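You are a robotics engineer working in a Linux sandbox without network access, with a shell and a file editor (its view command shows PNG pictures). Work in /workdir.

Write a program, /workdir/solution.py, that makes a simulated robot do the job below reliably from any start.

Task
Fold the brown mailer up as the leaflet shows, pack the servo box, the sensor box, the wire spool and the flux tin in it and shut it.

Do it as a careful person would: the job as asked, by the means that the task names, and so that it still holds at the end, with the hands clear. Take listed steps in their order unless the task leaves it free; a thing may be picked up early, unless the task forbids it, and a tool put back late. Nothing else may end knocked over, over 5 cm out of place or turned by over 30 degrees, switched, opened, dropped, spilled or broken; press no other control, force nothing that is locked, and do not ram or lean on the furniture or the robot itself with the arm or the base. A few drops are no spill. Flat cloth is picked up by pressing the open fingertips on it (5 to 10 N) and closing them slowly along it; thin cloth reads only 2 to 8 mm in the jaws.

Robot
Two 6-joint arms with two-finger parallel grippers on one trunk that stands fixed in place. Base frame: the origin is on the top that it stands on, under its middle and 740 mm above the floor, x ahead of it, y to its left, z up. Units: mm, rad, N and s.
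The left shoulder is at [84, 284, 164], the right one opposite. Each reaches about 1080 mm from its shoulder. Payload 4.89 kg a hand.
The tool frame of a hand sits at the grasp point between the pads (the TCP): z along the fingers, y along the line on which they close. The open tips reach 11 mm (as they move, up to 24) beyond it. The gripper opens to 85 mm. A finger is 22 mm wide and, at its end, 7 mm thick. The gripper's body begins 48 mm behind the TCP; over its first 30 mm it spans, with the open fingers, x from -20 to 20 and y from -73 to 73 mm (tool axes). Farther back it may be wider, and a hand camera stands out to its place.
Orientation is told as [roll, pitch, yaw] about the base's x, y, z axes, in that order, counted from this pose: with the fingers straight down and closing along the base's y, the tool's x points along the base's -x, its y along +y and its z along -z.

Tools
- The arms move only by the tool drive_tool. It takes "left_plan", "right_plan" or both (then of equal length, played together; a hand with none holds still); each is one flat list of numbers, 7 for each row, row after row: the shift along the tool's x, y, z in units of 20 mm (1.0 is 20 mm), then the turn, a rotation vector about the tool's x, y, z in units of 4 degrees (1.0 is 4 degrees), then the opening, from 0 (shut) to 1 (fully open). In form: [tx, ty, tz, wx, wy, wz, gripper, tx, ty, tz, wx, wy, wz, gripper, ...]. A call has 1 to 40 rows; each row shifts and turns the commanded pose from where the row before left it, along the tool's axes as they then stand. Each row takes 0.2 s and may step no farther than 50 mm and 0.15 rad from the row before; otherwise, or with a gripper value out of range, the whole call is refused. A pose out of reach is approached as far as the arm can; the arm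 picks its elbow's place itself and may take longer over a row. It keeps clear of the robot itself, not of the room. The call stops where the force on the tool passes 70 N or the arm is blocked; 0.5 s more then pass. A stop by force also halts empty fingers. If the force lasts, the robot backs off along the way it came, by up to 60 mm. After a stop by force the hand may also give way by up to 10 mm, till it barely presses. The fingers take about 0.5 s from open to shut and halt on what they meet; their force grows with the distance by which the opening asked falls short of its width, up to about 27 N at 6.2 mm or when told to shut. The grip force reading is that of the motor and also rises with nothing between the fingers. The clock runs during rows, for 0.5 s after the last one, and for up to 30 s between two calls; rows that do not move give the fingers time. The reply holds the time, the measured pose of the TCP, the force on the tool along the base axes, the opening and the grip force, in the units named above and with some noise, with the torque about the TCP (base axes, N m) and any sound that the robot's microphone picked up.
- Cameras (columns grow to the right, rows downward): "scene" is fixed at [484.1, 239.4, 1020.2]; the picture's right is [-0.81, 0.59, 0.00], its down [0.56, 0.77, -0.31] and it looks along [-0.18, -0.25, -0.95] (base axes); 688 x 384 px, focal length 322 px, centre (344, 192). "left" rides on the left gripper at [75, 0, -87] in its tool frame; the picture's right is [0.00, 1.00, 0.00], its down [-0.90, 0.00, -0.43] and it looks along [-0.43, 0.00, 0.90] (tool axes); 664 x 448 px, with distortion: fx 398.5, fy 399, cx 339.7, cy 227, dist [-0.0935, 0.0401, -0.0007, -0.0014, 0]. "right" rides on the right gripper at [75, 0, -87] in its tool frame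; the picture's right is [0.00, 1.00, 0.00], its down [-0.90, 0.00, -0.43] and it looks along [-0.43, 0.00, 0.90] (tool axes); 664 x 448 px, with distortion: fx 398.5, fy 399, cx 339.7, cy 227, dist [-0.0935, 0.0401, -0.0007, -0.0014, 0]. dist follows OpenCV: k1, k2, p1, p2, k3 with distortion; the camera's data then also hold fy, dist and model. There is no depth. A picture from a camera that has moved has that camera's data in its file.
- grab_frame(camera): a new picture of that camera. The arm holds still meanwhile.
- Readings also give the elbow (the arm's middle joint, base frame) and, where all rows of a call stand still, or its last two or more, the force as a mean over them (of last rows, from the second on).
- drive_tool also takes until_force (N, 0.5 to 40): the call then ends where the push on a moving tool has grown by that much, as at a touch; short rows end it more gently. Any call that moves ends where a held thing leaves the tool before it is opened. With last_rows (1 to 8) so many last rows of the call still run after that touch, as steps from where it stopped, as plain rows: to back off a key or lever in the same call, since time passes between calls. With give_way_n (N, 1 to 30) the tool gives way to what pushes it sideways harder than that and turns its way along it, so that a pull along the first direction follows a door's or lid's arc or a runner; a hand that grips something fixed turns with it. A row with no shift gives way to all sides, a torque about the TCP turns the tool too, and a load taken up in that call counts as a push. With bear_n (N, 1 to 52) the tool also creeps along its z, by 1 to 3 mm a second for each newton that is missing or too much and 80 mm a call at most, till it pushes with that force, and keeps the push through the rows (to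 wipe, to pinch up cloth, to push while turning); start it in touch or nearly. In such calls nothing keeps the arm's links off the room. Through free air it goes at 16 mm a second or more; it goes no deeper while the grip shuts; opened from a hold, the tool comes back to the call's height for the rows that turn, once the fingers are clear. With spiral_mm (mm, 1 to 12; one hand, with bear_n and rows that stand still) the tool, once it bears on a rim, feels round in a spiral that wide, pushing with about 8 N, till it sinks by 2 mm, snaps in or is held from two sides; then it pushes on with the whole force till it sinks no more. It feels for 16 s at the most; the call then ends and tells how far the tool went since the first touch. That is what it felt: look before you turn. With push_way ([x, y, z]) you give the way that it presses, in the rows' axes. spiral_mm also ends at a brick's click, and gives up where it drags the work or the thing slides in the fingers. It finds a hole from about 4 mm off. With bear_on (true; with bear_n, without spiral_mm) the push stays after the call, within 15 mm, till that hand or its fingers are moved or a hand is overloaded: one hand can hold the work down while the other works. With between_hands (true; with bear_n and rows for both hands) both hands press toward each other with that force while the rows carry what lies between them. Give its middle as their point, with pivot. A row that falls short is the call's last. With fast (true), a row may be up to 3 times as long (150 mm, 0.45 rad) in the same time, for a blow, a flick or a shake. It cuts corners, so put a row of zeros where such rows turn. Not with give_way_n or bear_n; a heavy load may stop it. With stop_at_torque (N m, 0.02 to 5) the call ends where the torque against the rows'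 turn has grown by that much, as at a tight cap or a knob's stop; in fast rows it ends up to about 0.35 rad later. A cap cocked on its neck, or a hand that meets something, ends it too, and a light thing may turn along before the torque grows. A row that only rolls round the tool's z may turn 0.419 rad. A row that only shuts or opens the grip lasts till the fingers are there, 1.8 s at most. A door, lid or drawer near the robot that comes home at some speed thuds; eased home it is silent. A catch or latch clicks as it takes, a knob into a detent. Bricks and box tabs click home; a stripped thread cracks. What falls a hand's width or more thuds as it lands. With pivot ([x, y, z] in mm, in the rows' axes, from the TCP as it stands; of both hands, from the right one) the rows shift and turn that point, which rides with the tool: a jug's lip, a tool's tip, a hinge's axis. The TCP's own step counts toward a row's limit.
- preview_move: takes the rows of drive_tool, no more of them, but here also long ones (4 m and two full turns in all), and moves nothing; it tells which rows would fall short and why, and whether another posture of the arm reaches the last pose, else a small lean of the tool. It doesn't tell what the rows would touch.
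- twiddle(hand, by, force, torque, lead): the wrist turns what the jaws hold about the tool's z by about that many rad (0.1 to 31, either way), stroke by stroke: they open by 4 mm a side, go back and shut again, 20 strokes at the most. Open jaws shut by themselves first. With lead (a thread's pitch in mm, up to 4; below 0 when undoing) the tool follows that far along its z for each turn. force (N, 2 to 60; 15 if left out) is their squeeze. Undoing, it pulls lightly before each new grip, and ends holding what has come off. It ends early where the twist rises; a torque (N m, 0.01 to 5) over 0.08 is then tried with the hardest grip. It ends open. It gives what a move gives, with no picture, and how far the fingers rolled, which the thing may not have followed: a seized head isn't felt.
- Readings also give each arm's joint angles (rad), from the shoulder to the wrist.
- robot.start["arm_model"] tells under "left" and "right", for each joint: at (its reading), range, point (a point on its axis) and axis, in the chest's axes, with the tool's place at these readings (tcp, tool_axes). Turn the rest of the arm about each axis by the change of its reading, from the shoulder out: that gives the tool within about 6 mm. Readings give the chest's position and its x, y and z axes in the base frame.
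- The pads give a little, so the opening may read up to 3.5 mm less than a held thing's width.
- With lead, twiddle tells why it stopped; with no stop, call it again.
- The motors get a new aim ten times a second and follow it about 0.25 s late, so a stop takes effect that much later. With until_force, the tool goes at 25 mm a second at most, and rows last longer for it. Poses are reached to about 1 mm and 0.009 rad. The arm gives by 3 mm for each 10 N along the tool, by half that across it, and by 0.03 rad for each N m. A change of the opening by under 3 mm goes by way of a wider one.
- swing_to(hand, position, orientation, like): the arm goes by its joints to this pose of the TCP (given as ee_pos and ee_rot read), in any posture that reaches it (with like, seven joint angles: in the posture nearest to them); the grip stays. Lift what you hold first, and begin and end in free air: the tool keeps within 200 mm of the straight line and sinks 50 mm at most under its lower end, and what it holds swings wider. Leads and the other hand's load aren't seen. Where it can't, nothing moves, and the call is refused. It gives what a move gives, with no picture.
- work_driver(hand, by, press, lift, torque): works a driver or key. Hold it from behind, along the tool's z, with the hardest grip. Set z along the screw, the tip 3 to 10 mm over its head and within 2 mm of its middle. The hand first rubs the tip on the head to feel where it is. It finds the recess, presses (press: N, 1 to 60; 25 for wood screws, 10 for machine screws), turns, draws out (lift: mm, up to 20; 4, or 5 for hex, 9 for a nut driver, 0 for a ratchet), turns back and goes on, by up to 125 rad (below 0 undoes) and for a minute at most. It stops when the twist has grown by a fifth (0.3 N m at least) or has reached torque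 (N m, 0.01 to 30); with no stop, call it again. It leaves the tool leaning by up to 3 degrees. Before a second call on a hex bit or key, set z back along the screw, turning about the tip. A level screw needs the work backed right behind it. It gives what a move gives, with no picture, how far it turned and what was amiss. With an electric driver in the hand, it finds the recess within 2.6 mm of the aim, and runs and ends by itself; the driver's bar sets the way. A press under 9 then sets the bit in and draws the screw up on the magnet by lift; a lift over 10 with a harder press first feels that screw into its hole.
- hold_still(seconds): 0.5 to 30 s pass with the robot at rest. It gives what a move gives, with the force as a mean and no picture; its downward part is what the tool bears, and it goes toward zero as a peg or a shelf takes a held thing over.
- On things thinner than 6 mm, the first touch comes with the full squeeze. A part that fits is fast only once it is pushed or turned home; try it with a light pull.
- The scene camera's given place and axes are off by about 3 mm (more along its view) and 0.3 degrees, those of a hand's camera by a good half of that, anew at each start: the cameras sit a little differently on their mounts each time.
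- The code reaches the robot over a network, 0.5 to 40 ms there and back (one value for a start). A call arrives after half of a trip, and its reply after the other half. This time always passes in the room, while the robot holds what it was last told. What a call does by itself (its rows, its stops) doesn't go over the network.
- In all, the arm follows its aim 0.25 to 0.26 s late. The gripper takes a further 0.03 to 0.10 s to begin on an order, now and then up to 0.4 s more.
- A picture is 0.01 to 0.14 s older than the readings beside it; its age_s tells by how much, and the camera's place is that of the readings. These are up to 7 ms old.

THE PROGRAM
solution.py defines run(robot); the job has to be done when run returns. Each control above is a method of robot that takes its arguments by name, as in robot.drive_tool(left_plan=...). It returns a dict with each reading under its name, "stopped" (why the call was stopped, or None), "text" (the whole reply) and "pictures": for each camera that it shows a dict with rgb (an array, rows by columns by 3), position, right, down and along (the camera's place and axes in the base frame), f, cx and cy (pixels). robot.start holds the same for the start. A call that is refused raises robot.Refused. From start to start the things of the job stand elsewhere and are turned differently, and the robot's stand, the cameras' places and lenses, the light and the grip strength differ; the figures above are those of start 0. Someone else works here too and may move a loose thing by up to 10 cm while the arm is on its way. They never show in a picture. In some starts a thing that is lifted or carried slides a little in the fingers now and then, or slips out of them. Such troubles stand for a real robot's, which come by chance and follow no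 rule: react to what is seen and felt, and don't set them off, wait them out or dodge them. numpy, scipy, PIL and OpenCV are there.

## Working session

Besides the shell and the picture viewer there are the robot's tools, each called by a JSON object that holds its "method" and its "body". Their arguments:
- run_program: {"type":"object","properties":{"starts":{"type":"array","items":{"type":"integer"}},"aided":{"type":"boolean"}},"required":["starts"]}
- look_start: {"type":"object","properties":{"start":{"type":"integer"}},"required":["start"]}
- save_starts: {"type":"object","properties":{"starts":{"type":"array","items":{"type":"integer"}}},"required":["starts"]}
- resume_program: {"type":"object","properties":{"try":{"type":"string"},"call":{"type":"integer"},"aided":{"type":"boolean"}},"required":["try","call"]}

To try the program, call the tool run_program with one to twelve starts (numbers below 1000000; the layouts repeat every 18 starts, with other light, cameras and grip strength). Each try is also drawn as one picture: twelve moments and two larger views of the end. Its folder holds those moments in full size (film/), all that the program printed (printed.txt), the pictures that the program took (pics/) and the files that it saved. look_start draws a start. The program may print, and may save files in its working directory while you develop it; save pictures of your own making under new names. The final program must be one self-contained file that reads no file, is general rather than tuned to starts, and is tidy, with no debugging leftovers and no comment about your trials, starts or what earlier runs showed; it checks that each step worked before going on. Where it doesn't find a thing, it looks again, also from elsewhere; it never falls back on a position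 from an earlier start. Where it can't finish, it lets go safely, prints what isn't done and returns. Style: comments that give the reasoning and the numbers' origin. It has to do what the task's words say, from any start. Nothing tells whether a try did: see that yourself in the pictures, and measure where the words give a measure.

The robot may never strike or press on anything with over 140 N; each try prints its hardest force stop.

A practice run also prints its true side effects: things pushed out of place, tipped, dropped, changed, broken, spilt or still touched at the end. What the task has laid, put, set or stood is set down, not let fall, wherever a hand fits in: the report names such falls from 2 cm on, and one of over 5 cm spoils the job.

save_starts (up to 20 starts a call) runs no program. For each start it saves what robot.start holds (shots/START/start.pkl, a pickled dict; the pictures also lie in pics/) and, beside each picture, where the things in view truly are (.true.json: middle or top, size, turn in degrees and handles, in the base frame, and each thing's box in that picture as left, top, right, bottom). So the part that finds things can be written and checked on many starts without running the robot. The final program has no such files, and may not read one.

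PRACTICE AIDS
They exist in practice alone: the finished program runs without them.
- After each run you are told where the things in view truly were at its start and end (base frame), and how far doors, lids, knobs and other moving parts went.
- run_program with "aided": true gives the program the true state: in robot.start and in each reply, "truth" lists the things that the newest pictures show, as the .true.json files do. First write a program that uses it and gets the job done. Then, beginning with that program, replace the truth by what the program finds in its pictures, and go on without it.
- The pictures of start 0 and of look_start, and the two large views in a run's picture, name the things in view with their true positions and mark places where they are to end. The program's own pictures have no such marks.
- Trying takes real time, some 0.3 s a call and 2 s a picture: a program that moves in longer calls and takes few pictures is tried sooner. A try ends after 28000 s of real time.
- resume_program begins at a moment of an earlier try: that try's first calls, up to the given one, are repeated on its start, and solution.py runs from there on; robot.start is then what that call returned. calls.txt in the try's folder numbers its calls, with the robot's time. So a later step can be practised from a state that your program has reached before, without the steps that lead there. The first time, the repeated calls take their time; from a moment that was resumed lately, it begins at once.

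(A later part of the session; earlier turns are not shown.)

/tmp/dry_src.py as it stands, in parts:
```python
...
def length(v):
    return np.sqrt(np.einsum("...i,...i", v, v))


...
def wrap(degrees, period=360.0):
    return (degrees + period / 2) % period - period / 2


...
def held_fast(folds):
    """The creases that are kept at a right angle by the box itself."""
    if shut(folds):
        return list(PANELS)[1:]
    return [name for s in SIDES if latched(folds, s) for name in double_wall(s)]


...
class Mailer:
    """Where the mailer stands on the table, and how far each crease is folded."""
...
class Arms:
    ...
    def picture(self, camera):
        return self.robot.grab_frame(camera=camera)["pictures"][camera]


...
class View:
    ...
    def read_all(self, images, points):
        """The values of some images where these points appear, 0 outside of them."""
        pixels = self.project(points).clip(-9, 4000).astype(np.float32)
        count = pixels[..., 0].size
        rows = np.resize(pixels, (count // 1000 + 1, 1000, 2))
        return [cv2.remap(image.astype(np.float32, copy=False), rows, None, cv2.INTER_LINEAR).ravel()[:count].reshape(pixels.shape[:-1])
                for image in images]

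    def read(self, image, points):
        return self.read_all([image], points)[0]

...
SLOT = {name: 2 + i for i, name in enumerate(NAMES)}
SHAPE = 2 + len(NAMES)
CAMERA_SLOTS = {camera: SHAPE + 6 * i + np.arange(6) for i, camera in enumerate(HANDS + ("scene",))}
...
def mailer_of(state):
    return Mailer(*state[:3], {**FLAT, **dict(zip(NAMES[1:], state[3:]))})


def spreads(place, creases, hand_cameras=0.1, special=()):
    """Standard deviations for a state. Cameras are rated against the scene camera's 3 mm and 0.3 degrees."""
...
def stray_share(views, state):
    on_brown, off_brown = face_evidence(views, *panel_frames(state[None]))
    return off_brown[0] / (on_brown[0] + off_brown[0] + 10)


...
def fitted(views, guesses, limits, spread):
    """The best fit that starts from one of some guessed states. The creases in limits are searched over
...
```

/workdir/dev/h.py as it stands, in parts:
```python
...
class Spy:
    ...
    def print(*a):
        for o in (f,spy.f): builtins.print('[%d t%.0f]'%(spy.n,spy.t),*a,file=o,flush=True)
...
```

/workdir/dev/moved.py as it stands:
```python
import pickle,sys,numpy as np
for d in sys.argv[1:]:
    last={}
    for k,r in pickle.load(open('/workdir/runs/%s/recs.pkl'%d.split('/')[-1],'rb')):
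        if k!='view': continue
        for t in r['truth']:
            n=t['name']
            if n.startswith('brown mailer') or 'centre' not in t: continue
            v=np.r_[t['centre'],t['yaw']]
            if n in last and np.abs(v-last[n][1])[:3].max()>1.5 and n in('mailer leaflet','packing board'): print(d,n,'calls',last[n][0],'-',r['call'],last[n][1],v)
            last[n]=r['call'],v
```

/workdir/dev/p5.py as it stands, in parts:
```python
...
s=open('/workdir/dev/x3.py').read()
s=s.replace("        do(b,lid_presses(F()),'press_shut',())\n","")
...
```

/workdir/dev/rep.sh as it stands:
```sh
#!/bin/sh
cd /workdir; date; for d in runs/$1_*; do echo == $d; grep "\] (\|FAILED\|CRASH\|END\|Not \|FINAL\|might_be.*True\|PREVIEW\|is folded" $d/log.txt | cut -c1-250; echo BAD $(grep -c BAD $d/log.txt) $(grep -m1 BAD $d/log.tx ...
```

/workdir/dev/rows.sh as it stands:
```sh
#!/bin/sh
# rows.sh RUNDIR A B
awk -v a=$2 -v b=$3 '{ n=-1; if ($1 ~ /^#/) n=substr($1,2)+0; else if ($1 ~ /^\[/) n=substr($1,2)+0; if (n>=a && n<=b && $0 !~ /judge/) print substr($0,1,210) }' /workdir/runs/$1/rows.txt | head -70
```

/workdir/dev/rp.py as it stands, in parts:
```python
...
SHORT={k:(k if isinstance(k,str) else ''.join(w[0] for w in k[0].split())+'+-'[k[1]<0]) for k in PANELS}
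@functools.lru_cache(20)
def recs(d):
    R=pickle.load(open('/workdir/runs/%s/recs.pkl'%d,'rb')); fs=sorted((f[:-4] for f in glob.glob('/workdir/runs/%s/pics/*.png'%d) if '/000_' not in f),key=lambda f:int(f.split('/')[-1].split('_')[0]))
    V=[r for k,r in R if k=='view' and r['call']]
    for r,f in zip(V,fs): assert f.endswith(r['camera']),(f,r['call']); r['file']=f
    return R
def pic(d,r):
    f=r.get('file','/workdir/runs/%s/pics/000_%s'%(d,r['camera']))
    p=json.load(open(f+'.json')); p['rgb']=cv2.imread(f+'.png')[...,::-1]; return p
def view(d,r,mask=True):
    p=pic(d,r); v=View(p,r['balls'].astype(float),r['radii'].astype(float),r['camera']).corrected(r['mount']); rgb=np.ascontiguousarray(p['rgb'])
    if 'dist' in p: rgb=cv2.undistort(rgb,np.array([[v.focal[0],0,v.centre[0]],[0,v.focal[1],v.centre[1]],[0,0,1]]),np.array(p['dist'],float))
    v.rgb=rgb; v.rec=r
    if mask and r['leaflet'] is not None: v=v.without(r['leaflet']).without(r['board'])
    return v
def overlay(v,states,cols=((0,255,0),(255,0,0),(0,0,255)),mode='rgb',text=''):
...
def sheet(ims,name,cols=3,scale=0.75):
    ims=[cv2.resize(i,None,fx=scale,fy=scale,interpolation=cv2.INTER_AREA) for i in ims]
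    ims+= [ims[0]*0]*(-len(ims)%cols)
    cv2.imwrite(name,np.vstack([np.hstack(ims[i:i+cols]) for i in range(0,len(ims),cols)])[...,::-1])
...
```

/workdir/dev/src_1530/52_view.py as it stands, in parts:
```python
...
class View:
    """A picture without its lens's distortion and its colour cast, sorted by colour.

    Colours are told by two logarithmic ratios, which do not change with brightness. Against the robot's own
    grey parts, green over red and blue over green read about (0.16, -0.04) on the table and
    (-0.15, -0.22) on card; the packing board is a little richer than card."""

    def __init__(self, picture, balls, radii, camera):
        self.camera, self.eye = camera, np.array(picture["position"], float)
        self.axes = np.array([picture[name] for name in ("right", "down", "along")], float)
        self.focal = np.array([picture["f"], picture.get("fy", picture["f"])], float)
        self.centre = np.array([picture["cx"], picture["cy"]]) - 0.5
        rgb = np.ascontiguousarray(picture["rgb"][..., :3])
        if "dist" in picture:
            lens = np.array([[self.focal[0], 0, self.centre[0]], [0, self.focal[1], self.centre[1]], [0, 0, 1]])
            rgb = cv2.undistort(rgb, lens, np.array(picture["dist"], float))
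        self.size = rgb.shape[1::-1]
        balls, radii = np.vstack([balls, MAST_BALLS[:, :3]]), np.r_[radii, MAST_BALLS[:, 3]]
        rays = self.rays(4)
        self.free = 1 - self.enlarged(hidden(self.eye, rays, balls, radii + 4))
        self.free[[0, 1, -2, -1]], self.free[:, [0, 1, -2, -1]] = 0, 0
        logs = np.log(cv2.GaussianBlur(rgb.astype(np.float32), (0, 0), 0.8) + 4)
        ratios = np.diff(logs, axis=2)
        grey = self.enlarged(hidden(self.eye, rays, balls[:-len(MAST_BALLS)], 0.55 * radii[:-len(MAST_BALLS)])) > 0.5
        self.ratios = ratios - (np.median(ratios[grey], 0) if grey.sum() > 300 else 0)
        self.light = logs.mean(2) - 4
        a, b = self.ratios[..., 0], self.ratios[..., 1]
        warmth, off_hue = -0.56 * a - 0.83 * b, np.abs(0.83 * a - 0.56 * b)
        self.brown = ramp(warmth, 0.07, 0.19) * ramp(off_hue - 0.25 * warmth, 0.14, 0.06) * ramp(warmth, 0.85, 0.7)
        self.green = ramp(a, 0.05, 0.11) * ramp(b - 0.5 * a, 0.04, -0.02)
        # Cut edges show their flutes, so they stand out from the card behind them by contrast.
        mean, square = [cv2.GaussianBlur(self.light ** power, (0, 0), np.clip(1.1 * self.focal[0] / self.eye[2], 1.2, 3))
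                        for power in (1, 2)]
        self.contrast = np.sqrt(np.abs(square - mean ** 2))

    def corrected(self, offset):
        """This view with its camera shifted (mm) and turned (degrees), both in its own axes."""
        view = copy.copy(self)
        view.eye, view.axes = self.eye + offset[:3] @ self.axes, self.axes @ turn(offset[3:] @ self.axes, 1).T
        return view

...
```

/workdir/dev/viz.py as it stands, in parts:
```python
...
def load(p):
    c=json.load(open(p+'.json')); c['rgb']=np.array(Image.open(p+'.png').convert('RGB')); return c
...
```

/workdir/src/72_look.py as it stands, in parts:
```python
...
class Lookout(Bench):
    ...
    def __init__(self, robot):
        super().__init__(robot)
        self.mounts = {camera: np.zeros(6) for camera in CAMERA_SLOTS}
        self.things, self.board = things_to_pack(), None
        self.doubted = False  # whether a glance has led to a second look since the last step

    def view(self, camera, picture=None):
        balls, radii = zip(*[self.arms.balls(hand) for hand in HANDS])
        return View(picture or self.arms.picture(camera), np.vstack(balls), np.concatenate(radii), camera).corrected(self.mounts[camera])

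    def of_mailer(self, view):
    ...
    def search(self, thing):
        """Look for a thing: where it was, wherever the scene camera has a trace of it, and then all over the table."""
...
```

```bash
cd /workdir && dev/rep.sh 058 | cut -c1-170; grep -v judge runs/058_start93/log.txt | sed -n 8,70p | cut -c1-200
```

```text
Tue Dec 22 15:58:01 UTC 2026
== runs/058_start102
[71 t165] (the mailer does not look as it did)
[98 t219] (INJECT mailer [-25.3 -56.5  -4.3] )
[100 t222] (the mailer does not look as it did)
[103 t226] (INJECT mailer [ 66.8  68.2 -11.3] )
[375 t808] (INJECT mailer [64.8 28.2 -2.5] )
[377 t810] (the mailer does not look as it did)
[418 t880] (INJECT servo box [ 70.9 -57.   16.1] )
[433 t906]   brought out [204.1 317.3  85.5] [339.3  97.6 195.6] ('left', (0, -45, np.float64(36.0)), np.float64(56.0))
[481 t984]   brought out [187.8 228.7   0. ] [297.6 202.7   8. ] ('left', (300, 30, 38), 58)
[500 t1016] (the flux tin does not show where it was)
[665 t1324] FINAL front=89 back=86 lid=96 tuck=82 fe+=89 be+=89 w+=93 o+=89 t+=92 i+=87 fe-=90 be-=89 w-=93 o-=89 t-=90 i-=89
[665 t1324] The mailer is folded, packed and shut.
[665 t1324] END cpu 41 real 882 6577 2
BAD 5 [100 t222] glance m0.14 s0.36 moved [0. 0. 0.] err [ 14.9 -60. -4.8] BAD
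      2 raise the back wall
== runs/058_start104
[52 t130] (INJECT mailer [ 11.2 -66.4  12.2] )
[55 t134] (the mailer does not look as it did)
[83 t188] (the right arm was stopped: stopped in row 11 (left hand): the force on the tool passed its limit at 70 N (the readings are from after the stop); the commanded 
[102 t228] (the right arm has no free way)
[220 t482] (the mailer does not look as it did)
[290 t625] (the mailer does not look as it did)
[475 t1030] (INJECT mailer [-67.1  47.    1.8] )
[477 t1034] (the mailer does not look as it did)
[633 t1325] (INJECT flux tin [46.  46.1 21.1] )
[785 t1626] FINAL front=90 back=89 lid=93 tuck=86 fe+=89 be+=89 w+=93 o+=89 t+=92 i+=87 fe-=89 be-=89 w-=93 o-=89 t-=92 i-=87
[785 t1626] The mailer is folded, packed and shut.
[785 t1626] END cpu 85 real 1076 6586 2
BAD 3 [55 t134] glance m0.21 s0.20 moved [0. 0. 0.] err [ 62.3 -25. 12. ] BAD
      2 start the front wall
== runs/058_start90
[22 t46] (INJECT mailer [ 25.1 -55.8  -1.9] )
[25 t54] (the mailer does not look as it did)
[78 t162] (the mailer does not look as it did)
[189 t403] (INJECT mailer [-64.4  16.2   0.6] )
[192 t408] (the mailer does not look as it did)
[360 t760] (INJECT servo box [ 74.4  57.3 -16.3] )
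[430 t872] (INJECT mailer [ 70.   -6.9 -14.3] )
[433 t876] (the mailer does not look as it did)
[557 t1115] FINAL front=88 back=91 lid=91 tuck=88 fe+=89 be+=89 w+=94 o+=89 t+=92 i+=87 fe-=89 be-=89 w-=94 o-=89 t-=92 i-=86
[557 t1115] The mailer is folded, packed and shut.
[557 t1115] END cpu 33 real 761 6622 2
BAD 3 [25 t54] glance m0.10 s0.26 moved [0. 0. 0.] err [-46. -39.5 -2.1] BAD
== runs/058_start93
[118 t222] (INJECT mailer [ 13.2 -98.2   2.9] )
[120 t224] (the mailer does not look as it did)
[123 t230] (INJECT mailer [-46.3 -86.3   5.1] )
[149 t302]     LOOK FAILED the mailer cannot be made out
[149 t302] (the mailer cannot be made out)
[168 t354]     LOOK FAILED the mailer cannot be made out
[168 t354] (the mailer cannot be made out)
[185 t394]     LOOK FAILED the mailer cannot be made out
[185 t394] (the mailer cannot be made out)
[204 t438]     LOOK FAILED the mailer cannot be made out
[204 t438] (the mailer cannot be made out)
[221 t485]     LOOK FAILED the mailer cannot be made out
[221 t485] (the mailer cannot be made out)
[240 t531]     LOOK FAILED the mailer cannot be made out
[240 t531] (the mailer cannot be made out)
[257 t577]     LOOK FAILED the mailer cannot be made out
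[257 t577] (the mailer cannot be made out)
[276 t622]     LOOK FAILED the mailer cannot be made out
[276 t622] (the mailer cannot be made out)
[293 t668]     LOOK FAILED the mailer cannot be made out
[293 t668] (the mailer cannot be made out)
[312 t712]     LOOK FAILED the mailer cannot be made out
[312 t712] Not finished: the mailer cannot be made out.
[312 t712] Not packed: servo box, sensor box, wire spool, flux tin
[312 t712] END cpu 134 real 527 6603 2
BAD 3 [120 t224] glance m0.08 s0.13 moved [0. 0. 0.] err [12.1 98.5 3.1] BAD
== runs/058_start97
[21 t56] (INJECT mailer [ 31.7 -85.7  -5.7] )
[24 t63] (the mailer does not look as it did)
[53 t115] (the right arm was stopped: stopped in row 23 (left hand): the force on the tool passed its limit at 70 N (the readings are from after the stop); the commanded 
[143 t283] (the mailer does not look as it did)
[248 t545] (INJECT mailer [89.8  3.5 10.1] )
[251 t552] (the mailer does not look as it did)
[380 t806] (INJECT mailer [ 44.5 -76.3   5. ] )
[382 t808] (the mailer does not look as it did)
[459 t936]   brought out [ 59.1 276.1  93.3] [158.4 220.  148.5] ('left', (0, -45, np.float64(34.0)), np.float64(54.0))
[478 t966] (INJECT wire spool [ 29.7 -75.9   1.4] )
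[623 t1233] FINAL front=88 back=89 lid=93 tuck=86 fe+=89 be+=89 w+=95 o+=89 t+=88 i+=90 fe-=89 be-=89 w-=94 o-=89 t-=93 i-=86
[623 t1233] The mailer is folded, packed and shut.
[623 t1233] END cpu 40 real 794 6613 2
BAD 6 [24 t63] glance m0.17 s0.29 moved [0. 0. 0.] err [-60.5 -68.1 -5.2] BAD
      2 fold the front wall
== runs/058_start99
[43 t90] (the mailer does not look as it did)
[48 t96] (INJECT mailer [84.9 -6.2 -2.2] )
[75 t152] (the mailer does not look as it did)
[149 t284] (INJECT mailer [ 50.  -34.5 -12.5] )
[151 t289] (the mailer does not look as it did)
[186 t360] (the mailer does not look as it did)
[287 t631] (INJECT mailer [51.1 84.5  5.3] )
[289 t635] (the mailer does not look as it did)
[411 t847] (the servo box is not in the fingers)
[433 t883]   brought out [ 83.2 240.3 114.6] [110.5 193.5 101.1] ('right', (180, 15, np.float64(36.0)), np.float64(56.0))
[434 t884] (INJECT servo box [-73.8   8.7   0.7] )
[434 t884] (the servo box is out of this hand's reach)
[486 t985]   brought out [ 20.6 265.6  90. ] [ 61.8 248.3 135. ] ('right', (180, 15, np.float64(34.0)), np.float64(54.0))
[518 t1034]   brought out [135.2 279.9   0. ] [285.2 279.  -52.5] ('right', (260, 15, 38), 58)
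[536 t1060] (the flux tin does not show where it was)
[674 t1342] FINAL front=89 back=88 lid=94 tuck=85 fe+=89 be+=89 w+=93 o+=89 t+=92 i+=86 fe-=89 be-=89 w-=93 o-=89 t-=91 i-=87
[674 t1342] The mailer is folded, packed and shut.
[674 t1342] END cpu 50 real 892 6599 2
BAD 4 [50 t98] glance m0.13 s0.43 moved [0. 0. 0.] err [ 40.5 -74.3 -2. ] BAD
      2 fold the front wall
[19 t38]     things 3 left serv [ 0.3  0.6 -1.2  0. ] sens [ 0.2 -0.4  1.  -0.5] wire [0.4 1.1 0.  0. ] flux [ 0.1  1.   0.  -0.5]
[19 t38]     things 5 left
[19 t38]     things 7 right serv [-1.7  5.6  0.   0. ]
[19 t38]     things 8 scene
[21 t41]     glance m1.00 s0.00 moved [-0.3 -0.1  0.1] err [0.8 0.2 0.1]  
[29 t54]     glance m0.81 s0.02 moved [0.9 0.3 0.1] err [ 0.6 -0.8  0.2]  
[30 t54]   prepared left [ -32.  -105.9   68.8] [   0.    0. -100.] hold (array([-27.,  28.,  23.]), array([   0.,    0., -100.])) cpu 5 real 33 mem 221
[30 t54] start the front wall
[42 t77]     look err [-0.1  0.1 -0.1] front=24(-0) 
[44 t80]     glance m0.74 s0.00 moved [0.6 0.4 0.1] err [-0.1 -0.6  0. ]  
[45 t80]   prepared left [  50.  -126.3   29.1] [ -0.   50.  -86.6] hold (array([-27.,  28.,  23.]), array([   0.,    0., -100.])) cpu 5 real 53 mem 221
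[45 t80] fold the front wall
[52 t105]     look err [-0.1 -0.8  0.4] front=86(+0) fe+=-12(+0) fe-=-12(+0) 
[52 t105]   slide left clamp [302.7 -83.7 120.4] [274.7  28.3 195.4] 6
[58 t116]     glance m1.00 s0.00 moved [-0.6 -0.1 -0.2] err [ 0.1 -0.2  0.2]  
[70 t134]     glance m1.00 s0.02 moved [-0.1 -1.2 -0.2] err [-0.4  1.1  0.2]  
[79 t148]     glance m1.00 s0.00 moved [-0.   1.1  0.1] err [-0.9 -1.   0.3]  
[80 t148]   prepared right [  0.  266.7  67.8] [   0.    0. -100.] hold (array([ -0. , 170.6,  25.8]), array([  0. ,  46.9, -88.3])) cpu 8 real 98 mem 221
[80 t148] start the tuck flap
[93 t173]     look err [-2.4 -1.   0.2] tuck=31(-1) 
[98 t179]     glance m1.00 s0.00 moved [-0.8 -2.2 -0.1] err [-0.3 -0.2  0.2]  
[106 t190]     glance m0.97 s0.00 moved [0.  0.5 0.1] err [-0.7 -1.7  0.2]  
[107 t190]   prepared right [ -0.  283.1  33.5] [ -0.  -20.8 -97.8] hold (array([-27. ,  -5.2,  25.2]), array([  0. ,  25.9, -96.6])) cpu 8 real 126 mem 221
[107 t190] raise the back wall
[115 t218]     look err [-0.6  0.2  0.2] back=42(+1) tuck=32(+0) 
[118 t222] (INJECT mailer [ 13.2 -98.2   2.9] )
[120 t224]     glance m0.08 s0.13 moved [0. 0. 0.] err [12.1 98.5  3.1]  BAD
[120 t224] (the mailer does not look as it did)
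[123 t230]     look err [ 0.1 -0.4  0.2]  
[123 t230] (INJECT mailer [-46.3 -86.3   5.1] )
[125 t233]     glance m0.05 s0.23 moved [0. 0. 0.] err [67.1 71.1  5.3]  BAD
[133 t246]     glance m0.07 s0.35 moved [0. 0. 0.] err [67.1 66.9  5.3] back=34(+9) fe+=-5(-6) BAD
[134 t246]   prepared right [ -6.7 211.  168.1] [ 34.2 -39.7 -85.2] hold (array([ 44.5, -14.8,  29.7]), array([-18.7,  32.4, -92.7])) cpu 11 real 168 mem 221
[134 t246] fold the back wall
[149 t302]     LOOK FAILED the mailer cannot be made out
[149 t302] (the mailer cannot be made out)
[168 t354]     LOOK FAILED the mailer cannot be made out
[168 t354] (the mailer cannot be made out)
[185 t394]     LOOK FAILED the mailer cannot be made out
[185 t394] (the mailer cannot be made out)
[204 t438]     LOOK FAILED the mailer cannot be made out
[204 t438] (the mailer cannot be made out)
[221 t485]     LOOK FAILED the mailer cannot be made out
[221 t485] (the mailer cannot be made out)
[240 t531]     LOOK FAILED the mailer cannot be made out
[240 t531] (the mailer cannot be made out)
[257 t577]     LOOK FAILED the mailer cannot be made out
[257 t577] (the mailer cannot be made out)
[276 t622]     LOOK FAILED the mailer cannot be made out
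[276 t622] (the mailer cannot be made out)
[293 t668]     LOOK FAILED the mailer cannot be made out
[293 t668] (the mailer cannot be made out)
[312 t712]     LOOK FAILED the mailer cannot be made out
[312 t712] Not finished: the mailer cannot be made out.
[312 t712] Not packed: servo box, sensor box, wire spool, flux tin
[312 t712] The mailer is not known to be shut.
[312 t712] END cpu 134 real 527 6603 2
```

```bash
cd /workdir && dev/rows.sh 058_start97 32 55; dev/rows.sh 058_start104 72 84; cat runs/05[0-7]*/log.txt | grep -o "glance m0\.[0-6]. s0\.[0-9]* moved \[0\. 0\. 0\.\]" | awk '{print $2,$3}' | sort | tr '\n' ';'; echo; cat runs/058*/log.txt | grep "BAD" | grep -o "glance m0\... s0\.[0-9]*" | awk '{print $2,$3}' | sort | tr '\n' ';'
```

```text
 #32 l t74 [-26.5  28.4  23.1] F [0.3 0.4 2.1] w54.3  H [ 0.2  0.3 -0.3] [-0.3 -0.4] -1   
 #33 l t75 [-26.7  28.4  22.8] F [1.2 1.7 7.6] w54.9  H [ 0.3 -0.2  0.1] [-0.3 -0.4] -1   
 #34 l t77 [-27.4  28.7  21.8] F [ 4.1  6.7 27. ] w57.3  H [-0.3  0.5  0.1] [-0.3 -0.4] -1   
 #35 l t78 [-27.1  28.6  21.3] F [ 4.3  8.2 33.3] w58.9  H [-0.3 -0.3 -0.5] [-0.3 -0.4] 0   
 #36 r t84 [ -33.4 -131.4   87.7] F [ 0.3 -0.3 -0.3] w0.0  H [ 4.5  7.8 32.9] [-0.3 -0.4] 0   
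[37 t84]     glance m1.00 s0.02 moved [ 0.5 -0.4  0.1] err [ 0.2 -0.2 -0.4]  
[38 t84]   prepared right [ -32.  -105.9   68.8] [   0.    0. -100.] hold (array([-27.,  28.,  23.]), array([   0.,    0., -100.])) cpu 7 real 47 mem 245
[38 t84] start the front wall
 #39 r t86 [ -32.6 -130.5   28.7] F [ 0.2 -0.3 -0.2] w0.0  H [ 3.7  7.  33.4] [-0.2  0.2] 0   
 #40 r t87 [ -31.5 -131.    24. ] F [0.1 0.3 1.2] w0.0  H [ 3.9  6.5 33.3] [-0.2  0.2] 0   
 #41 r t89 [ -31.  -125.7   23.8] F [-0.9 -1.7  2.9] w0.0  H [ 3.9  7.  33.1] [ 0.3 -0.7] 0   
 #42 r t90 [ -31.1 -125.5   23.9] F [ 2.2 -7.6  0.3] w0.0  H [ 3.2  6.5 33.8] [ 0.3 -0.7] 0   
 #43 r t91 [ -31.  -125.4   24. ] F [  0.9 -10.2   0.6] w0.0  H [ 4.4  6.9 32.5] [ 0.3 -0.7] 0   
 #44 r t92 [ -30.7 -125.2   25.2] F [ -0.2 -13.6  -0.2] w0.0 front=1 H [ 3.9  7.4 32.6] [-0.2  0.2] 0   
 #45 r t100 [ -31.  -105.4   68.1] F [ -1.4 -14.4  10.5] w0.0 front=49 H [ 4.1  8.4 33.4] [-0.2  0.2] -1   
 #46 r t102 [ -32.2 -133.7  108.7] F [-0.4 -0.7 -0.2] w0.0 front=23 H [ 3.5  6.8 33.6] [-0.2  0.2] -1   
 #47 r t104 [  78.6 -116.1  229.8] F [0.1 0.1 0.8] w0.0  H [ 3.1  7.3 33.4] [-0.2  0.2] -1   
[48 t104]     look err [0.5 0.  0.6] front=24(-0) 
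 #49 r t106 [  49.3 -171.    80.9] F [ 0.3 -0.3 -0.5] w0.0  H [ 4.   5.1 32.4] [-0.5 -0. ] -1   
[50 t106]     glance m0.96 s0.00 moved [ 0.7 -0.2  0. ] err [ 0.7 -0.6  0.6]  
[51 t106]   prepared right [  50.  -126.4   28.9] [ -0.   50.  -86.6] hold (array([-27.,  28.,  23.]), array([   0.,    0., -100.])) cpu 7 real 65 mem 245
[51 t106] fold the front wall
 #52 r t109 [  49.6 -141.9   29.2] F [-0.2  0.6 -0.4] w0.0  H [ 4.2  6.3 33.3] [-0.7  0.7] -1   
 #53 r t115 [ 52.2 -40.9  50.3] F [ 0.  -2.2  3.8] w0.0 front=136 fe+=-4 o+=0 fe-=-4 H [0.8 1.8 8.8] [0.7 2.5] 1  stopped in row 23 (left hand): the force on the tool passed its limit at 70 N (the readings are 
[53 t115] (the right arm was stopped: stopped in row 23 (left hand): the force on the tool passed its limit at 70 N (the readings are from after the stop); the commanded pose is now the measured one)
 #54 r t116 [ 52.6 -41.   51.4] F [-0.  -1.3  2.1] w0.0 front=130 fe+=-1 o+=0 fe-=-1 H [1.1 0.1 3.6] [0.6 6.9] 2  stopped in row 2 (left hand): the held thing left the tool; the commanded pose is now the measur
 #55 r t117 [ 52.1 -48.1  65.7] F [ 0.5 -1.1  0.5] w0.0 front=103 H [-0.4  0.   1.7] [ 1.8 15.5] 5   
 #72 l t168 [61.7  7.6 24.5] F [-1.1  1.3 26.5] w55.7  H [0.2 0.8 1. ] [0.7 0.2] 0   
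 #73 l t169 [61.7  7.3 24.3] F [-0.9  2.6 32.3] w56.4  H [ 0.5 -0.3  0.4] [0.7 0.2] 0   
 #74 r t176 [  32.2 -131.6   89.7] F [-0.2 -0.2 -0.2] w0.0  H [-0.7  2.5 32.4] [0.7 0.2] 0   
[75 t176]     glance m1.00 s0.00 moved [ 0.5 -0.3  0. ] err [-0.2  0.1 -0.3]  
[76 t176]   prepared right [  32.  -105.9   68.8] [   0.    0. -100.] hold (array([65.1,  6.4, 25.4]), array([-55.7, -32.1, -76.6])) cpu 18 real 109 mem 245
[76 t176] start the front wall
 #77 r t178 [  33.1 -132.7   30.7] F [-0.5  0.2 -0.4] w0.0  H [-0.1  1.9 32.1] [ 0.2 -0.1] 0   
 #78 r t180 [  31.7 -132.5   23.9] F [ 2.2 -0.5  5.8] w0.0  H [-1.1  1.  33.1] [ 0.2 -0.1] 0   
 #79 r t181 [  32.3 -126.5   24. ] F [ 0.6 -1.5  4.2] w0.0  H [ 0.3  2.5 32.7] [ 0.2 -0.1] 0   
 #80 r t183 [  32.2 -125.5   23.9] F [ 1.7 -5.8  5.3] w0.0  H [-1.   2.5 33. ] [ 0.2 -0.1] 0   
 #81 r t184 [  32.3 -125.4   24. ] F [ -0.6 -10.3   5.1] w0.0  H [-0.7  1.7 32.6] [ 0.2 -0.1] 0   
 #82 r t185 [  32.2 -125.2   24. ] F [  1.1 -13.    6.2] w0.0  H [-0.1  3.3 32. ] [ 0.2 -0.1] 0   
 #83 r t188 [  33.3 -121.6   39.9] F [0.5 0.5 0.1] w0.0  H [1.8 1.6 3.8] [0.4 2.1] 0  stopped in row 11 (left hand): the force on the tool passed its limit at 70 N (the readings are from after the 
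[83 t188] (the right arm was stopped: stopped in row 11 (left hand): the force on the tool passed its limit at 70 N (the readings are from after the stop); the commanded pose is now the measured one)
 #84 r t189 [  32.8 -121.4   57.8] F [-0.1  0.2 -0.7] w0.0  H [1.  1.2 4.9] [0.4 2.1] 0   
m0.07 s0.56;m0.07 s0.67;m0.07 s0.68;m0.07 s0.69;m0.08 s0.55;m0.08 s0.81;m0.09 s0.50;m0.09 s0.69;m0.09 s0.85;m0.09 s0.85;m0.09 s0.87;m0.10 s0.52;m0.12 s0.53;m0.12 s0.70;m0.12 s0.84;m0.19 s0.61;m0.20 s0.75;m0.21 s0.60;m0.21 s0.65;m0.30 s0.55;m0.31 s0.50;m0.32 s0.34;m0.32 s0.48;m0.37 s0.02;m0.37 s0.43;m0.41 s0.01;m0.44 s0.37;m0.46 s0.01;m0.47 s0.33;m0.47 s0.50;m0.47 s0.58;m0.48 s0.33;m0.49 s0.30;m0.51 s0.00;m0.51 s0.28;m0.51 s0.29;m0.51 s0.43;m0.52 s0.00;m0.52 s0.11;m0.52 s0.32;m0.53 s0.00;m0.53 s0.00;m0.53 s0.00;m0.53 s0.00;m0.54 s0.00;m0.54 s0.00;m0.54 s0.01;m0.54 s0.29;m0.54 s0.39;m0.55 s0.00;m0.55 s0.00;m0.56 s0.00;m0.56 s0.00;m0.56 s0.00;m0.56 s0.39;m0.58 s0.49;m0.59 s0.01;m0.60 s0.02;m0.61 s0.00;m0.61 s0.01;m0.61 s0.43;m0.62 s0.00;m0.63 s0.30;m0.63 s0.44;m0.63 s0.46;m0.64 s0.31;m0.65 s0.38;m0.65 s0.41;m0.69 s0.41;
m0.05 s0.02;m0.05 s0.23;m0.05 s0.34;m0.07 s0.35;m0.07 s0.71;m0.08 s0.02;m0.08 s0.10;m0.08 s0.13;m0.08 s0.17;m0.09 s0.32;m0.10 s0.26;m0.10 s0.36;m0.13 s0.43;m0.14 s0.36;m0.15 s0.12;m0.17 s0.29;m0.20 s0.48;m0.21 s0.20;m0.23 s0.41;m0.80 s0.00;m0.93 s0.01;m0.99 s0.00;
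```

```bash
cd /workdir && cat > /tmp/a.py <<'EOF'
exec(open('/workdir/dev/rp.py').read())
import re
ims=[]
for dd in sorted(glob.glob('/workdir/runs/05[5-8]_*')):
    d=dd.split('/')[-1]
    for l in open(dd+'/log.txt'):
        m=re.match(r'\[(\d+) t\d+\]\s+glance m(\S+) s(\S+) moved \[0\. 0\. 0\.\]',l)
        if m and 'BAD' not in l:
            g=[r for k,r in recs(d) if k=='glance' and r['view']['call']==int(m[1])][0]
            ims.append((float(m[2]),d,g,l))
ims.sort(key=lambda x:x[0]); print([(x[1][-3:],x[2]['view']['call'],x[0]) for x in ims])
out=[]
for _,d,g,l in ims[::3][:12]:
    v=view(d,g['view']); t=d[-3:]+' '+l.split()[0][1:]+' '+' '.join(l.split()[3:5])
    out+=[overlay(v,[g['prior']],text=t),overlay(v,[g['prior']],mode='brown')]
sheet(out,'/tmp/s.png',6,0.42)
EOF
python3 /tmp/a.py; grep -n "def borne_out" -B32 -A14 src/56_fit.py
```

```text
[('t75', 73, 0.07), ('t79', 138, 0.07), ('t98', 160, 0.07), ('t98', 164, 0.07), ('t87', 75, 0.09), ('t87', 81, 0.09), ('100', 131, 0.09), ('t96', 57, 0.09), ('t86', 90, 0.12), ('t96', 92, 0.3), ('t86', 200, 0.32), ('102', 71, 0.32), ('t89', 108, 0.37), ('100', 26, 0.44), ('t77', 129, 0.46), ('t87', 192, 0.47), ('t96', 137, 0.47), ('100', 32, 0.48), ('t79', 146, 0.51), ('101', 211, 0.52), ('101', 227, 0.53), ('t75', 116, 0.54), ('t89', 121, 0.54), ('t99', 43, 0.54), ('t71', 47, 0.55), ('t71', 62, 0.55), ('t79', 130, 0.56), ('t77', 240, 0.56), ('t98', 187, 0.58), ('104', 307, 0.58), ('t99', 156, 0.58), ('t77', 143, 0.59), ('t97', 143, 0.59), ('100', 65, 0.6), ('t99', 186, 0.6), ('t99', 200, 0.6), ('t79', 45, 0.61), ('t89', 112, 0.61), ('104', 290, 0.61), ('t86', 53, 0.63), ('t87', 242, 0.63), ('t98', 192, 0.63), ('t97', 150, 0.63), ('t87', 237, 0.65), ('100', 174, 0.72), ('t92', 110, 0.72), ('t98', 269, 0.75), ('t77',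 52, 0.76), ('t99', 75, 0.78), ('106', 175, 0.8), ('t96', 51, 0.8), ('106', 171, 0.84), ('t91', 41, 0.85), ('t98', 81, 0.85), ('t80', 107, 0.9), ('t98', 246, 0.9), ('t91', 47, 0.91), ('104', 220, 0.91), ('104', 224, 0.91), ('t98', 85, 0.93), ('104', 67, 0.93), ('100', 390, 0.99), ('100', 403, 0.99), ('t90', 78, 0.99), ('t82', 26, 1.0), ('t90', 39, 1.0)]
254-    slot, options = SLOT[name], []
255-    child = [SLOT[other] for other in NAMES if PANELS[other][0] == name and PANELS[other][2] == PANELS[name][2]]
256-    lever = length(Rims(state).motions[slot]).max()  # mm for a degree
257-    for angle in np.r_[state[slot], np.arange(limits[name][0], limits[name][1] + 1, 5 / lever)]:
258-        options.append(state.copy())
259-        options[-1][slot] = angle
260-        if child and NAMES[child[0] - 2] in limits and abs(angle - state[slot]) < 25:
261-            options.append(options[-1].copy())
262-            options[-1][child] -= angle - state[slot]
263-    options = np.array(options)
264-    return options[np.argmax(likeness(views, options) - PRIOR * len(views) * oddity(options, state))]
265-
266-
267-def fitted(views, guesses, limits, spread):
268-    """The best fit that starts from one of some guessed states. The creases in limits are searched over
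269-    their whole ranges, all else only within the prior's spread."""
270-    fits = []
271-    for guess in guesses:
272-        fast = [SLOT[name] for name in held_fast(mailer_of(guess).folds)]
273-        loose = [name for name in NAMES if name in limits and SLOT[name] not in fast]
274-        guess, own_spread = guess.copy(), spread.copy()
275-        guess[fast], own_spread[fast] = 90, 0.05
276-        state = guess.copy()
277-        state[:3] = refined(views, guess, guess, spreads(spread[0], 0.01), (8, 5)).state[:3]
278-        for name in loose * min(len(loose), 2):
279-            state = scanned(views, state, name, limits)
280-        searched = np.isin(np.arange(len(state)), [SLOT[name] for name in loose])
281-        fits.append(refined(views, state, np.where(searched, state, guess), own_spread))
282-    states = np.array([fit.state for fit in fits])
283-    return fits[np.argmax(likeness(views, states, 2.5) - PRIOR * len(views) * oddity(states, guesses[0]))]
284-
285-
286:def borne_out(views, fit, match):
287-    return fit.match > match and stray_share(views, fit.state) < 0.15
288-
289-
290-def pinned_down(fit):
291-    """Nothing speaks against a place that the pictures do not show at all, but nothing for it either."""
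292-    return fit.match > 0.55 and fit.sigma[:2].max() < 3.5
293-
294-
295-def refitted(views, wider_views, fit, guesses, limits, spread):
296-    """A fit that the pictures do not bear out is weighed against two others: that a panel of the long
297-    chain was knocked, and that someone has moved the mailer. They have to be clearly better."""
298-    knocked = {name: fit.state[SLOT[name]] + np.array([-28, 20]) for name in ("back", "lid", "tuck")}
299-    loose, far = spread.copy(), np.r_[10, 10, 4, spread[3:]]
300-    loose[[SLOT[name] for name in knocked]] = 12
```

View /tmp/s.png

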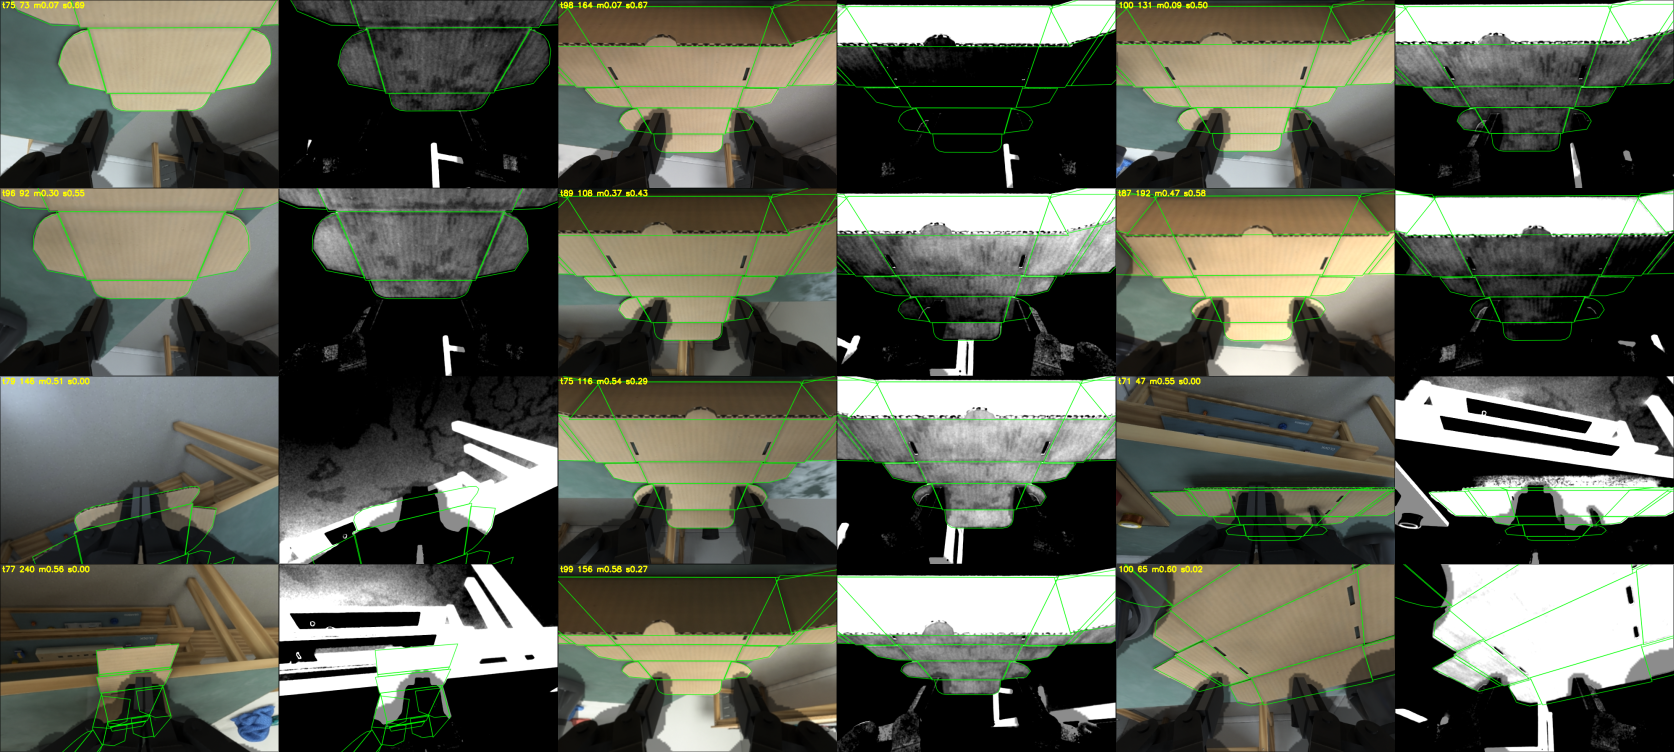

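```bash
cd /workdir; cat > /tmp/a.py <<'EOF'
exec(open('/workdir/dev/rp.py').read())
np.set_printoptions(precision=2)
for d in ('057_start98',):
  for k,r in recs(d):
    if k=='view' and r['call']<260 and r['camera']!='scene':
        v=view(d,r,False); raw=np.diff(np.log(cv2.GaussianBlur(v.rgb.astype('f4'),(0,0),0.8)+4),axis=2); cast=(raw-v.ratios)[5,5]
        T={t['name']:t for t in r['truth']}.get('brown mailer'); card=None
        if T:
            m=Mailer(*T['centre'][:2],T['yaw']); P=m.origin+np.array([(x,y,3) for x in range(-80,81,10) for y in range(-50,51,10)])@m.axes.T
            a,b,f=v.read_all([raw[...,0],raw[...,1],v.free],P); card=np.array([np.median(a[f>.9]),np.median(b[f>.9])]) if (f>.9).sum()>10 else None
        g=v.green*v.free>.9
        print(r['call'],r['camera'][0],int(v.eye[2]),'cast',cast,'card',card,'green',np.median(raw[g],0) if g.sum()>3000 else None,'mean',raw.mean((0,1)))
EOF
python3 /tmp/a.py | sort -k2,2 -s
```

```text
0 l 359 cast [-0.01  0.01] card None green [ 0.13 -0.07] mean [ 0.   -0.04]
11 l 319 cast [-0.01 -0.  ] card [-0.15 -0.23] green [ 0.14 -0.05] mean [-0.03 -0.1 ]
13 l 319 cast [0.01 0.03] card [-0.15 -0.23] green [ 0.16 -0.04] mean [-0.02 -0.08]
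15 l 240 cast [-0.01  0.  ] card [-0.15 -0.22] green [ 0.13 -0.02] mean [-0.02 -0.05]
59 l 177 cast [0.03 0.03] card None green [ 0.17 -0.03] mean [ 0.11 -0.03]
73 l 337 cast [0.   0.02] card [-0.16 -0.22] green [ 0.15 -0.04] mean [ 0.03 -0.03]
75 l 337 cast [0.   0.02] card [-0.16 -0.22] green [ 0.15 -0.04] mean [ 0.03 -0.03]
111 l 218 cast [0.02 0.06] card [-0.14 -0.19] green [ 0.19 -0.03] mean [-0.07 -0.13]
160 l 154 cast [-0.11 -0.15] card [-0.15 -0.21] green [ 0.18 -0.03] mean [-0.11 -0.17]
164 l 154 cast [-0.11 -0.15] card [-0.15 -0.21] green [ 0.18 -0.03] mean [-0.11 -0.17]
187 l 177 cast [-0.09 -0.12] card [-0.15 -0.21] green [ 0.15 -0.05] mean [-0.05 -0.13]
192 l 177 cast [-0.08 -0.11] card [-0.15 -0.21] green [ 0.16 -0.04] mean [-0.04 -0.11]
232 l 144 cast [-0.05 -0.04] card [-0.17 -0.25] green [ 0.15 -0.05] mean [-0.02 -0.1 ]
240 l 376 cast [-0.02  0.  ] card [-0.17 -0.24] green [ 0.15 -0.04] mean [-0.02 -0.08]
246 l 211 cast [-0.07 -0.08] card [-0.17 -0.23] green [ 0.16 -0.04] mean [-0.05 -0.12]
250 l 247 cast [0.   0.03] card [-0.16 -0.23] green [ 0.16 -0.03] mean [-0.05 -0.1 ]
0 r 411 cast [0.03 0.06] card None green [ 0.15 -0.04] mean [ 0.05 -0.05]
3 r 441 cast [0.03 0.05] card None green [ 0.15 -0.04] mean [ 0.04 -0.05]
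5 r 617 cast [0.04 0.07] card None green [ 0.16 -0.04] mean [0.06 0.  ]
7 r 551 cast [0.06 0.09] card [-0.12 -0.19] green [ 0.19 -0.01] mean [ 0.05 -0.03]
18 r 319 cast [0.06 0.09] card [-0.12 -0.19] green [ 0.19 -0.01] mean [ 0.01 -0.06]
20 r 318 cast [0.01 0.02] card [-0.13 -0.2 ] green [ 0.17 -0.02] mean [ 0.01 -0.07]
23 r 240 cast [0.03 0.03] card [-0.13 -0.2 ] green [ 0.17 -0.02] mean [-0.   -0.04]
25 r 226 cast [0.03 0.05] card [-0.13 -0.2 ] green [ 0.17 -0.02] mean [-0.07 -0.12]
35 r 381 cast [0.   0.02] card [-0.12 -0.17] green [ 0.21 -0.01] mean [ 0.01 -0.06]
37 r 225 cast [0.02 0.06] card [-0.12 -0.18] green [0.19 0.01] mean [-0.07 -0.11]
48 r 384 cast [0.01 0.04] card [-0.11 -0.17] green [ 0.2  -0.01] mean [ 0.03 -0.05]
51 r 121 cast [0.05 0.05] card None green [ 0.2 -0. ] mean [ 0.03 -0.03]
81 r 210 cast [-0.04 -0.03] card [-0.12 -0.18] green [0.19 0.01] mean [-0.06 -0.12]
83 r 384 cast [0.01 0.03] card [-0.11 -0.17] green [ 0.2  -0.01] mean [ 0.02 -0.05]
85 r 210 cast [-0.04 -0.03] card [-0.12 -0.18] green [0.19 0.01] mean [-0.06 -0.12]
95 r 384 cast [0.02 0.04] card [-0.11 -0.16] green [ 0.2  -0.01] mean [ 0.02 -0.05]
97 r 210 cast [-0.02 -0.01] card [-0.11 -0.17] green [0.18 0.01] mean [-0.05 -0.1 ]
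107 r 384 cast [0.02 0.04] card [-0.11 -0.16] green [ 0.2 -0. ] mean [ 0.01 -0.05]
119 r 176 cast [0.06 0.09] card [-0.11 -0.16] green [ 0.21 -0.  ] mean [ 0.01 -0.03]
130 r 341 cast [0.05 0.08] card [-0.11 -0.16] green [ 0.19 -0.01] mean [ 0.06 -0.01]
132 r 122 cast [0.04 0.08] card [-0.11 -0.17] green [ 0.2  -0.01] mean [ 0.   -0.06]
140 r 393 cast [0.04 0.06] card [-0.13 -0.19] green [ 0.19 -0.01] mean [ 0.04 -0.01]
147 r 240 cast [0.   0.03] card [-0.12 -0.18] green [0.21 0.  ] mean [-0.01 -0.06]
162 r 387 cast [0.03 0.06] card [-0.12 -0.17] green [ 0.2  -0.01] mean [ 0.02 -0.04]
172 r 183 cast [0.04 0.07] card None green [ 0.21 -0.01] mean [ 0.03 -0.04]
181 r 433 cast [0.03 0.04] card [-0.14 -0.2 ] green [ 0.18 -0.01] mean [ 0.02 -0.02]
189 r 406 cast [0.01 0.04] card [-0.12 -0.18] green [ 0.17 -0.02] mean [ 0.01 -0.03]
200 r 274 cast [0.01 0.03] card [-0.17 -0.27] green [ 0.2  -0.01] mean [ 0.06 -0.03]
209 r 458 cast [0.04 0.08] card [-0.13 -0.19] green [ 0.2  -0.01] mean [ 0.03 -0.03]
214 r 240 cast [-0.01 -0.  ] card [-0.13 -0.18] green [ 0.18 -0.02] mean [ 0.   -0.08]
224 r 414 cast [0.06 0.09] card [-0.14 -0.21] green [ 0.18 -0.02] mean [ 0.02 -0.03]
226 r 249 cast [-0.    0.02] card [-0.13 -0.2 ] green [ 0.18 -0.01] mean [-0.02 -0.07]
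248 r 378 cast [0.06 0.09] card [-0.14 -0.21] green [ 0.18 -0.02] mean [ 0.01 -0.03]
256 r 107 cast [0.02 0.05] card [-0.15 -0.22] green [ 0.19 -0.  ] mean [-0.03 -0.1 ]
```

```bash
cd /workdir && cat dev/evfit.py; cat > /tmp/e.py <<'EOF'
from dev.sub import *
f='src/52_view.py'
sub(f,"def __init__(self, picture, balls, radii, camera):","def __init__(self, picture, balls, radii, camera, casts):")
sub(f,'''        self.ratios = ratios - (np.median(ratios[grey], 0) if grey.sum() > 300 else 0)
''','''        if grey.sum() > 300 and self.eye[2] > 230:  # lower down, the fingers mirror the colour of what lies under them
            casts.append(np.median(ratios[grey], 0))
        self.ratios = ratios - (np.median(casts, 0) if casts else 0)
''')
sub(f,'''    (-0.15, -0.22) on card; the packing board is a little richer than card."""''','''    (-0.15, -0.22) on card; the packing board is a little richer than card. What the grey parts have read
    in this camera's pictures is gathered in casts."""''')
f='src/72_look.py'
sub(f,'''        self.mounts = {camera: np.zeros(6) for camera in CAMERA_SLOTS}
''','''        self.mounts, self.casts = {camera: np.zeros(6) for camera in CAMERA_SLOTS}, {camera: [] for camera in CAMERA_SLOTS}
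''')
sub(f,'''        return View(picture or self.arms.picture(camera), np.vstack(balls), np.concatenate(radii), camera).corrected(self.mounts[camera])
''','''        view = View(picture or self.arms.picture(camera), np.vstack(balls), np.concatenate(radii), camera, self.casts[camera])
        return view.corrected(self.mounts[camera])
''')
sub('dev/rp.py','''def view(d,r,mask=True):
    p=pic(d,r); v=View(p,r['balls'].astype(float),r['radii'].astype(float),r['camera'])''','''@functools.lru_cache(20)
def all_casts(d):
    f='/workdir/runs/%s/casts.pkl'%d
    if not os.path.exists(f):
        out=[]
        for k,r in recs(d):
            if k=='view':
                c=[]; View(pic(d,r),r['balls'].astype(float),r['radii'].astype(float),r['camera'],c); out+=[(r['call'],r['camera'],x) for x in c]
        pickle.dump(out,open(f,'wb'))
    return pickle.load(open(f,'rb'))
def view(d,r,mask=True):
    p=pic(d,r); v=View(p,r['balls'].astype(float),r['radii'].astype(float),r['camera'],[c for n,cam,c in all_casts(d) if n<r['call'] and cam==r['camera']])''')
EOF
PYTHONPATH=. python3 /tmp/e.py; grep -n "View(" dev/dry2.py dev/h.py; cat > dev/evboth.py <<'EOF'
# re-judge all glances and looks of some runs with the present sources, against what the run got
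exec(open('/workdir/dev/rp.py').read())
import re
def err(s,t):
    fast=[SLOT[n] for n in held_fast(mailer_of(t).folds)]; e=np.abs(s-t)[:SHAPE]; e[fast]=0
    return length(s[:2]-t[:2]),abs(wrap(s[2]-t[2])),e[3:].max()
out=[]
for dd in sorted(glob.glob('/workdir/runs/'+sys.argv[1])):
    d=dd.split('/')[-1]; log=open(dd+'/log.txt').read()
    for k,g in recs(d):
        if k=='glance' and g['truth'] is not None:
            m=re.search(r'\[%d t\d+\]\s+glance m(\S+) s(\S+)'%g['view']['call'],log)
            v=[view(d,g['view'])]; f=fitted(v,[g['prior']],{},spreads(2.2,2.0))
            out.append(('g',d,g['view']['call'],float(m[1]),float(m[2]),f.match,stray_share(v,f.state),err(g['prior'],g['truth']),err(f.state,g['truth'])))
        if k=='judge' and g['truth'] is not None and g['limits']:
            v=[view(d,r) for r in g['views']]; f=fitted(v,g['guesses'],g['limits'],g['spread'])
            out.append(('j',d,g['views'][-1]['call'],0,0,f.match,stray_share(v,f.state),err(g['state'],g['truth']),err(f.state,g['truth'])))
    pickle.dump(out,open(sys.argv[2],'wb'))
EOF
(timeout 420 python3 dev/evboth.py '057_*' /tmp/b1.pkl &); time timeout 420 python3 dev/evboth.py '058_*' /tmp/b2.pkl
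```

```text
exec(open('/workdir/dev/rp.py').read())
import multiprocessing as mp
VAR=sys.argv[1:]
src=open('/workdir/src/56_fit.py').read()
def variant(v):
    s=src
    if v!='0':
        lo,hi,inner=map(float,v.split(','))
        s=s.replace("        self.clear = np.isinf(behind)\n","        self.clear = np.isinf(behind)\n        self.broad = ramp(np.abs(_dot(normals, rays)) / self.range, %f, %f)\n"%(lo,hi))
        s=s.replace("signs = seen.clear * (inside","signs = seen.clear * seen.broad * (inside")
        if inner: s=s.replace("+ seen.inner * (ramp","+ seen.inner * seen.broad * (ramp")
    exec(s[s.index('class Sighting'):s.index('class Rims')],globals())
def one(d):
    out=[]; J=judges(d); V={}
    for j in J:
        if not j['limits'] or j['truth'] is None: continue
        vs=[V.setdefault(r['call'],None) or view(d,r) for r in j['views']]; V={v.rec['call']:v for v in vs}
        sl=[SLOT[n] for n in j['limits']]; fast=held_fast(mailer_of(j['truth']).folds); sl=[SLOT[n] for n in j['limits'] if n not in fast or n[0]=='outer']; row=[]
        if not sl: continue
        for v in VAR:
            variant(v); f=fitted(vs,j['guesses'],j['limits'],j['spread']); e=(f.state-j['truth'])[sl]; row.append((np.abs(e).max(),SHORT[NAMES[sl[np.abs(e).argmax()]-2]],abs(e[0])))
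        out.append((d,[r['call'] for r in j['views']],row))
    return out
ds=sorted(d.split('/')[-2] for d in glob.glob('/workdir/runs/05*/recs.pkl'))
with mp.Pool(2) as P: R=sum(P.map(one,ds,1),[])
for d,c,row in R:
    if max(r[0] for r in row)>11: print(d,c,*['%s%.0f'%(r[1],r[0]) for r in row])
E=np.array([[r[0] for r in row] for _,_,row in R]); print(len(E),(E>11).sum(0),(E>7).sum(0),E.mean(0)*10)
E=np.array([[r[2] for r in row] for _,_,row in R]); print(len(E),(E>11).sum(0),(E>5).sum(0),E.mean(0)*10)
real	1m22.426s
user	1m19.010s
sys	0m1.604s
```

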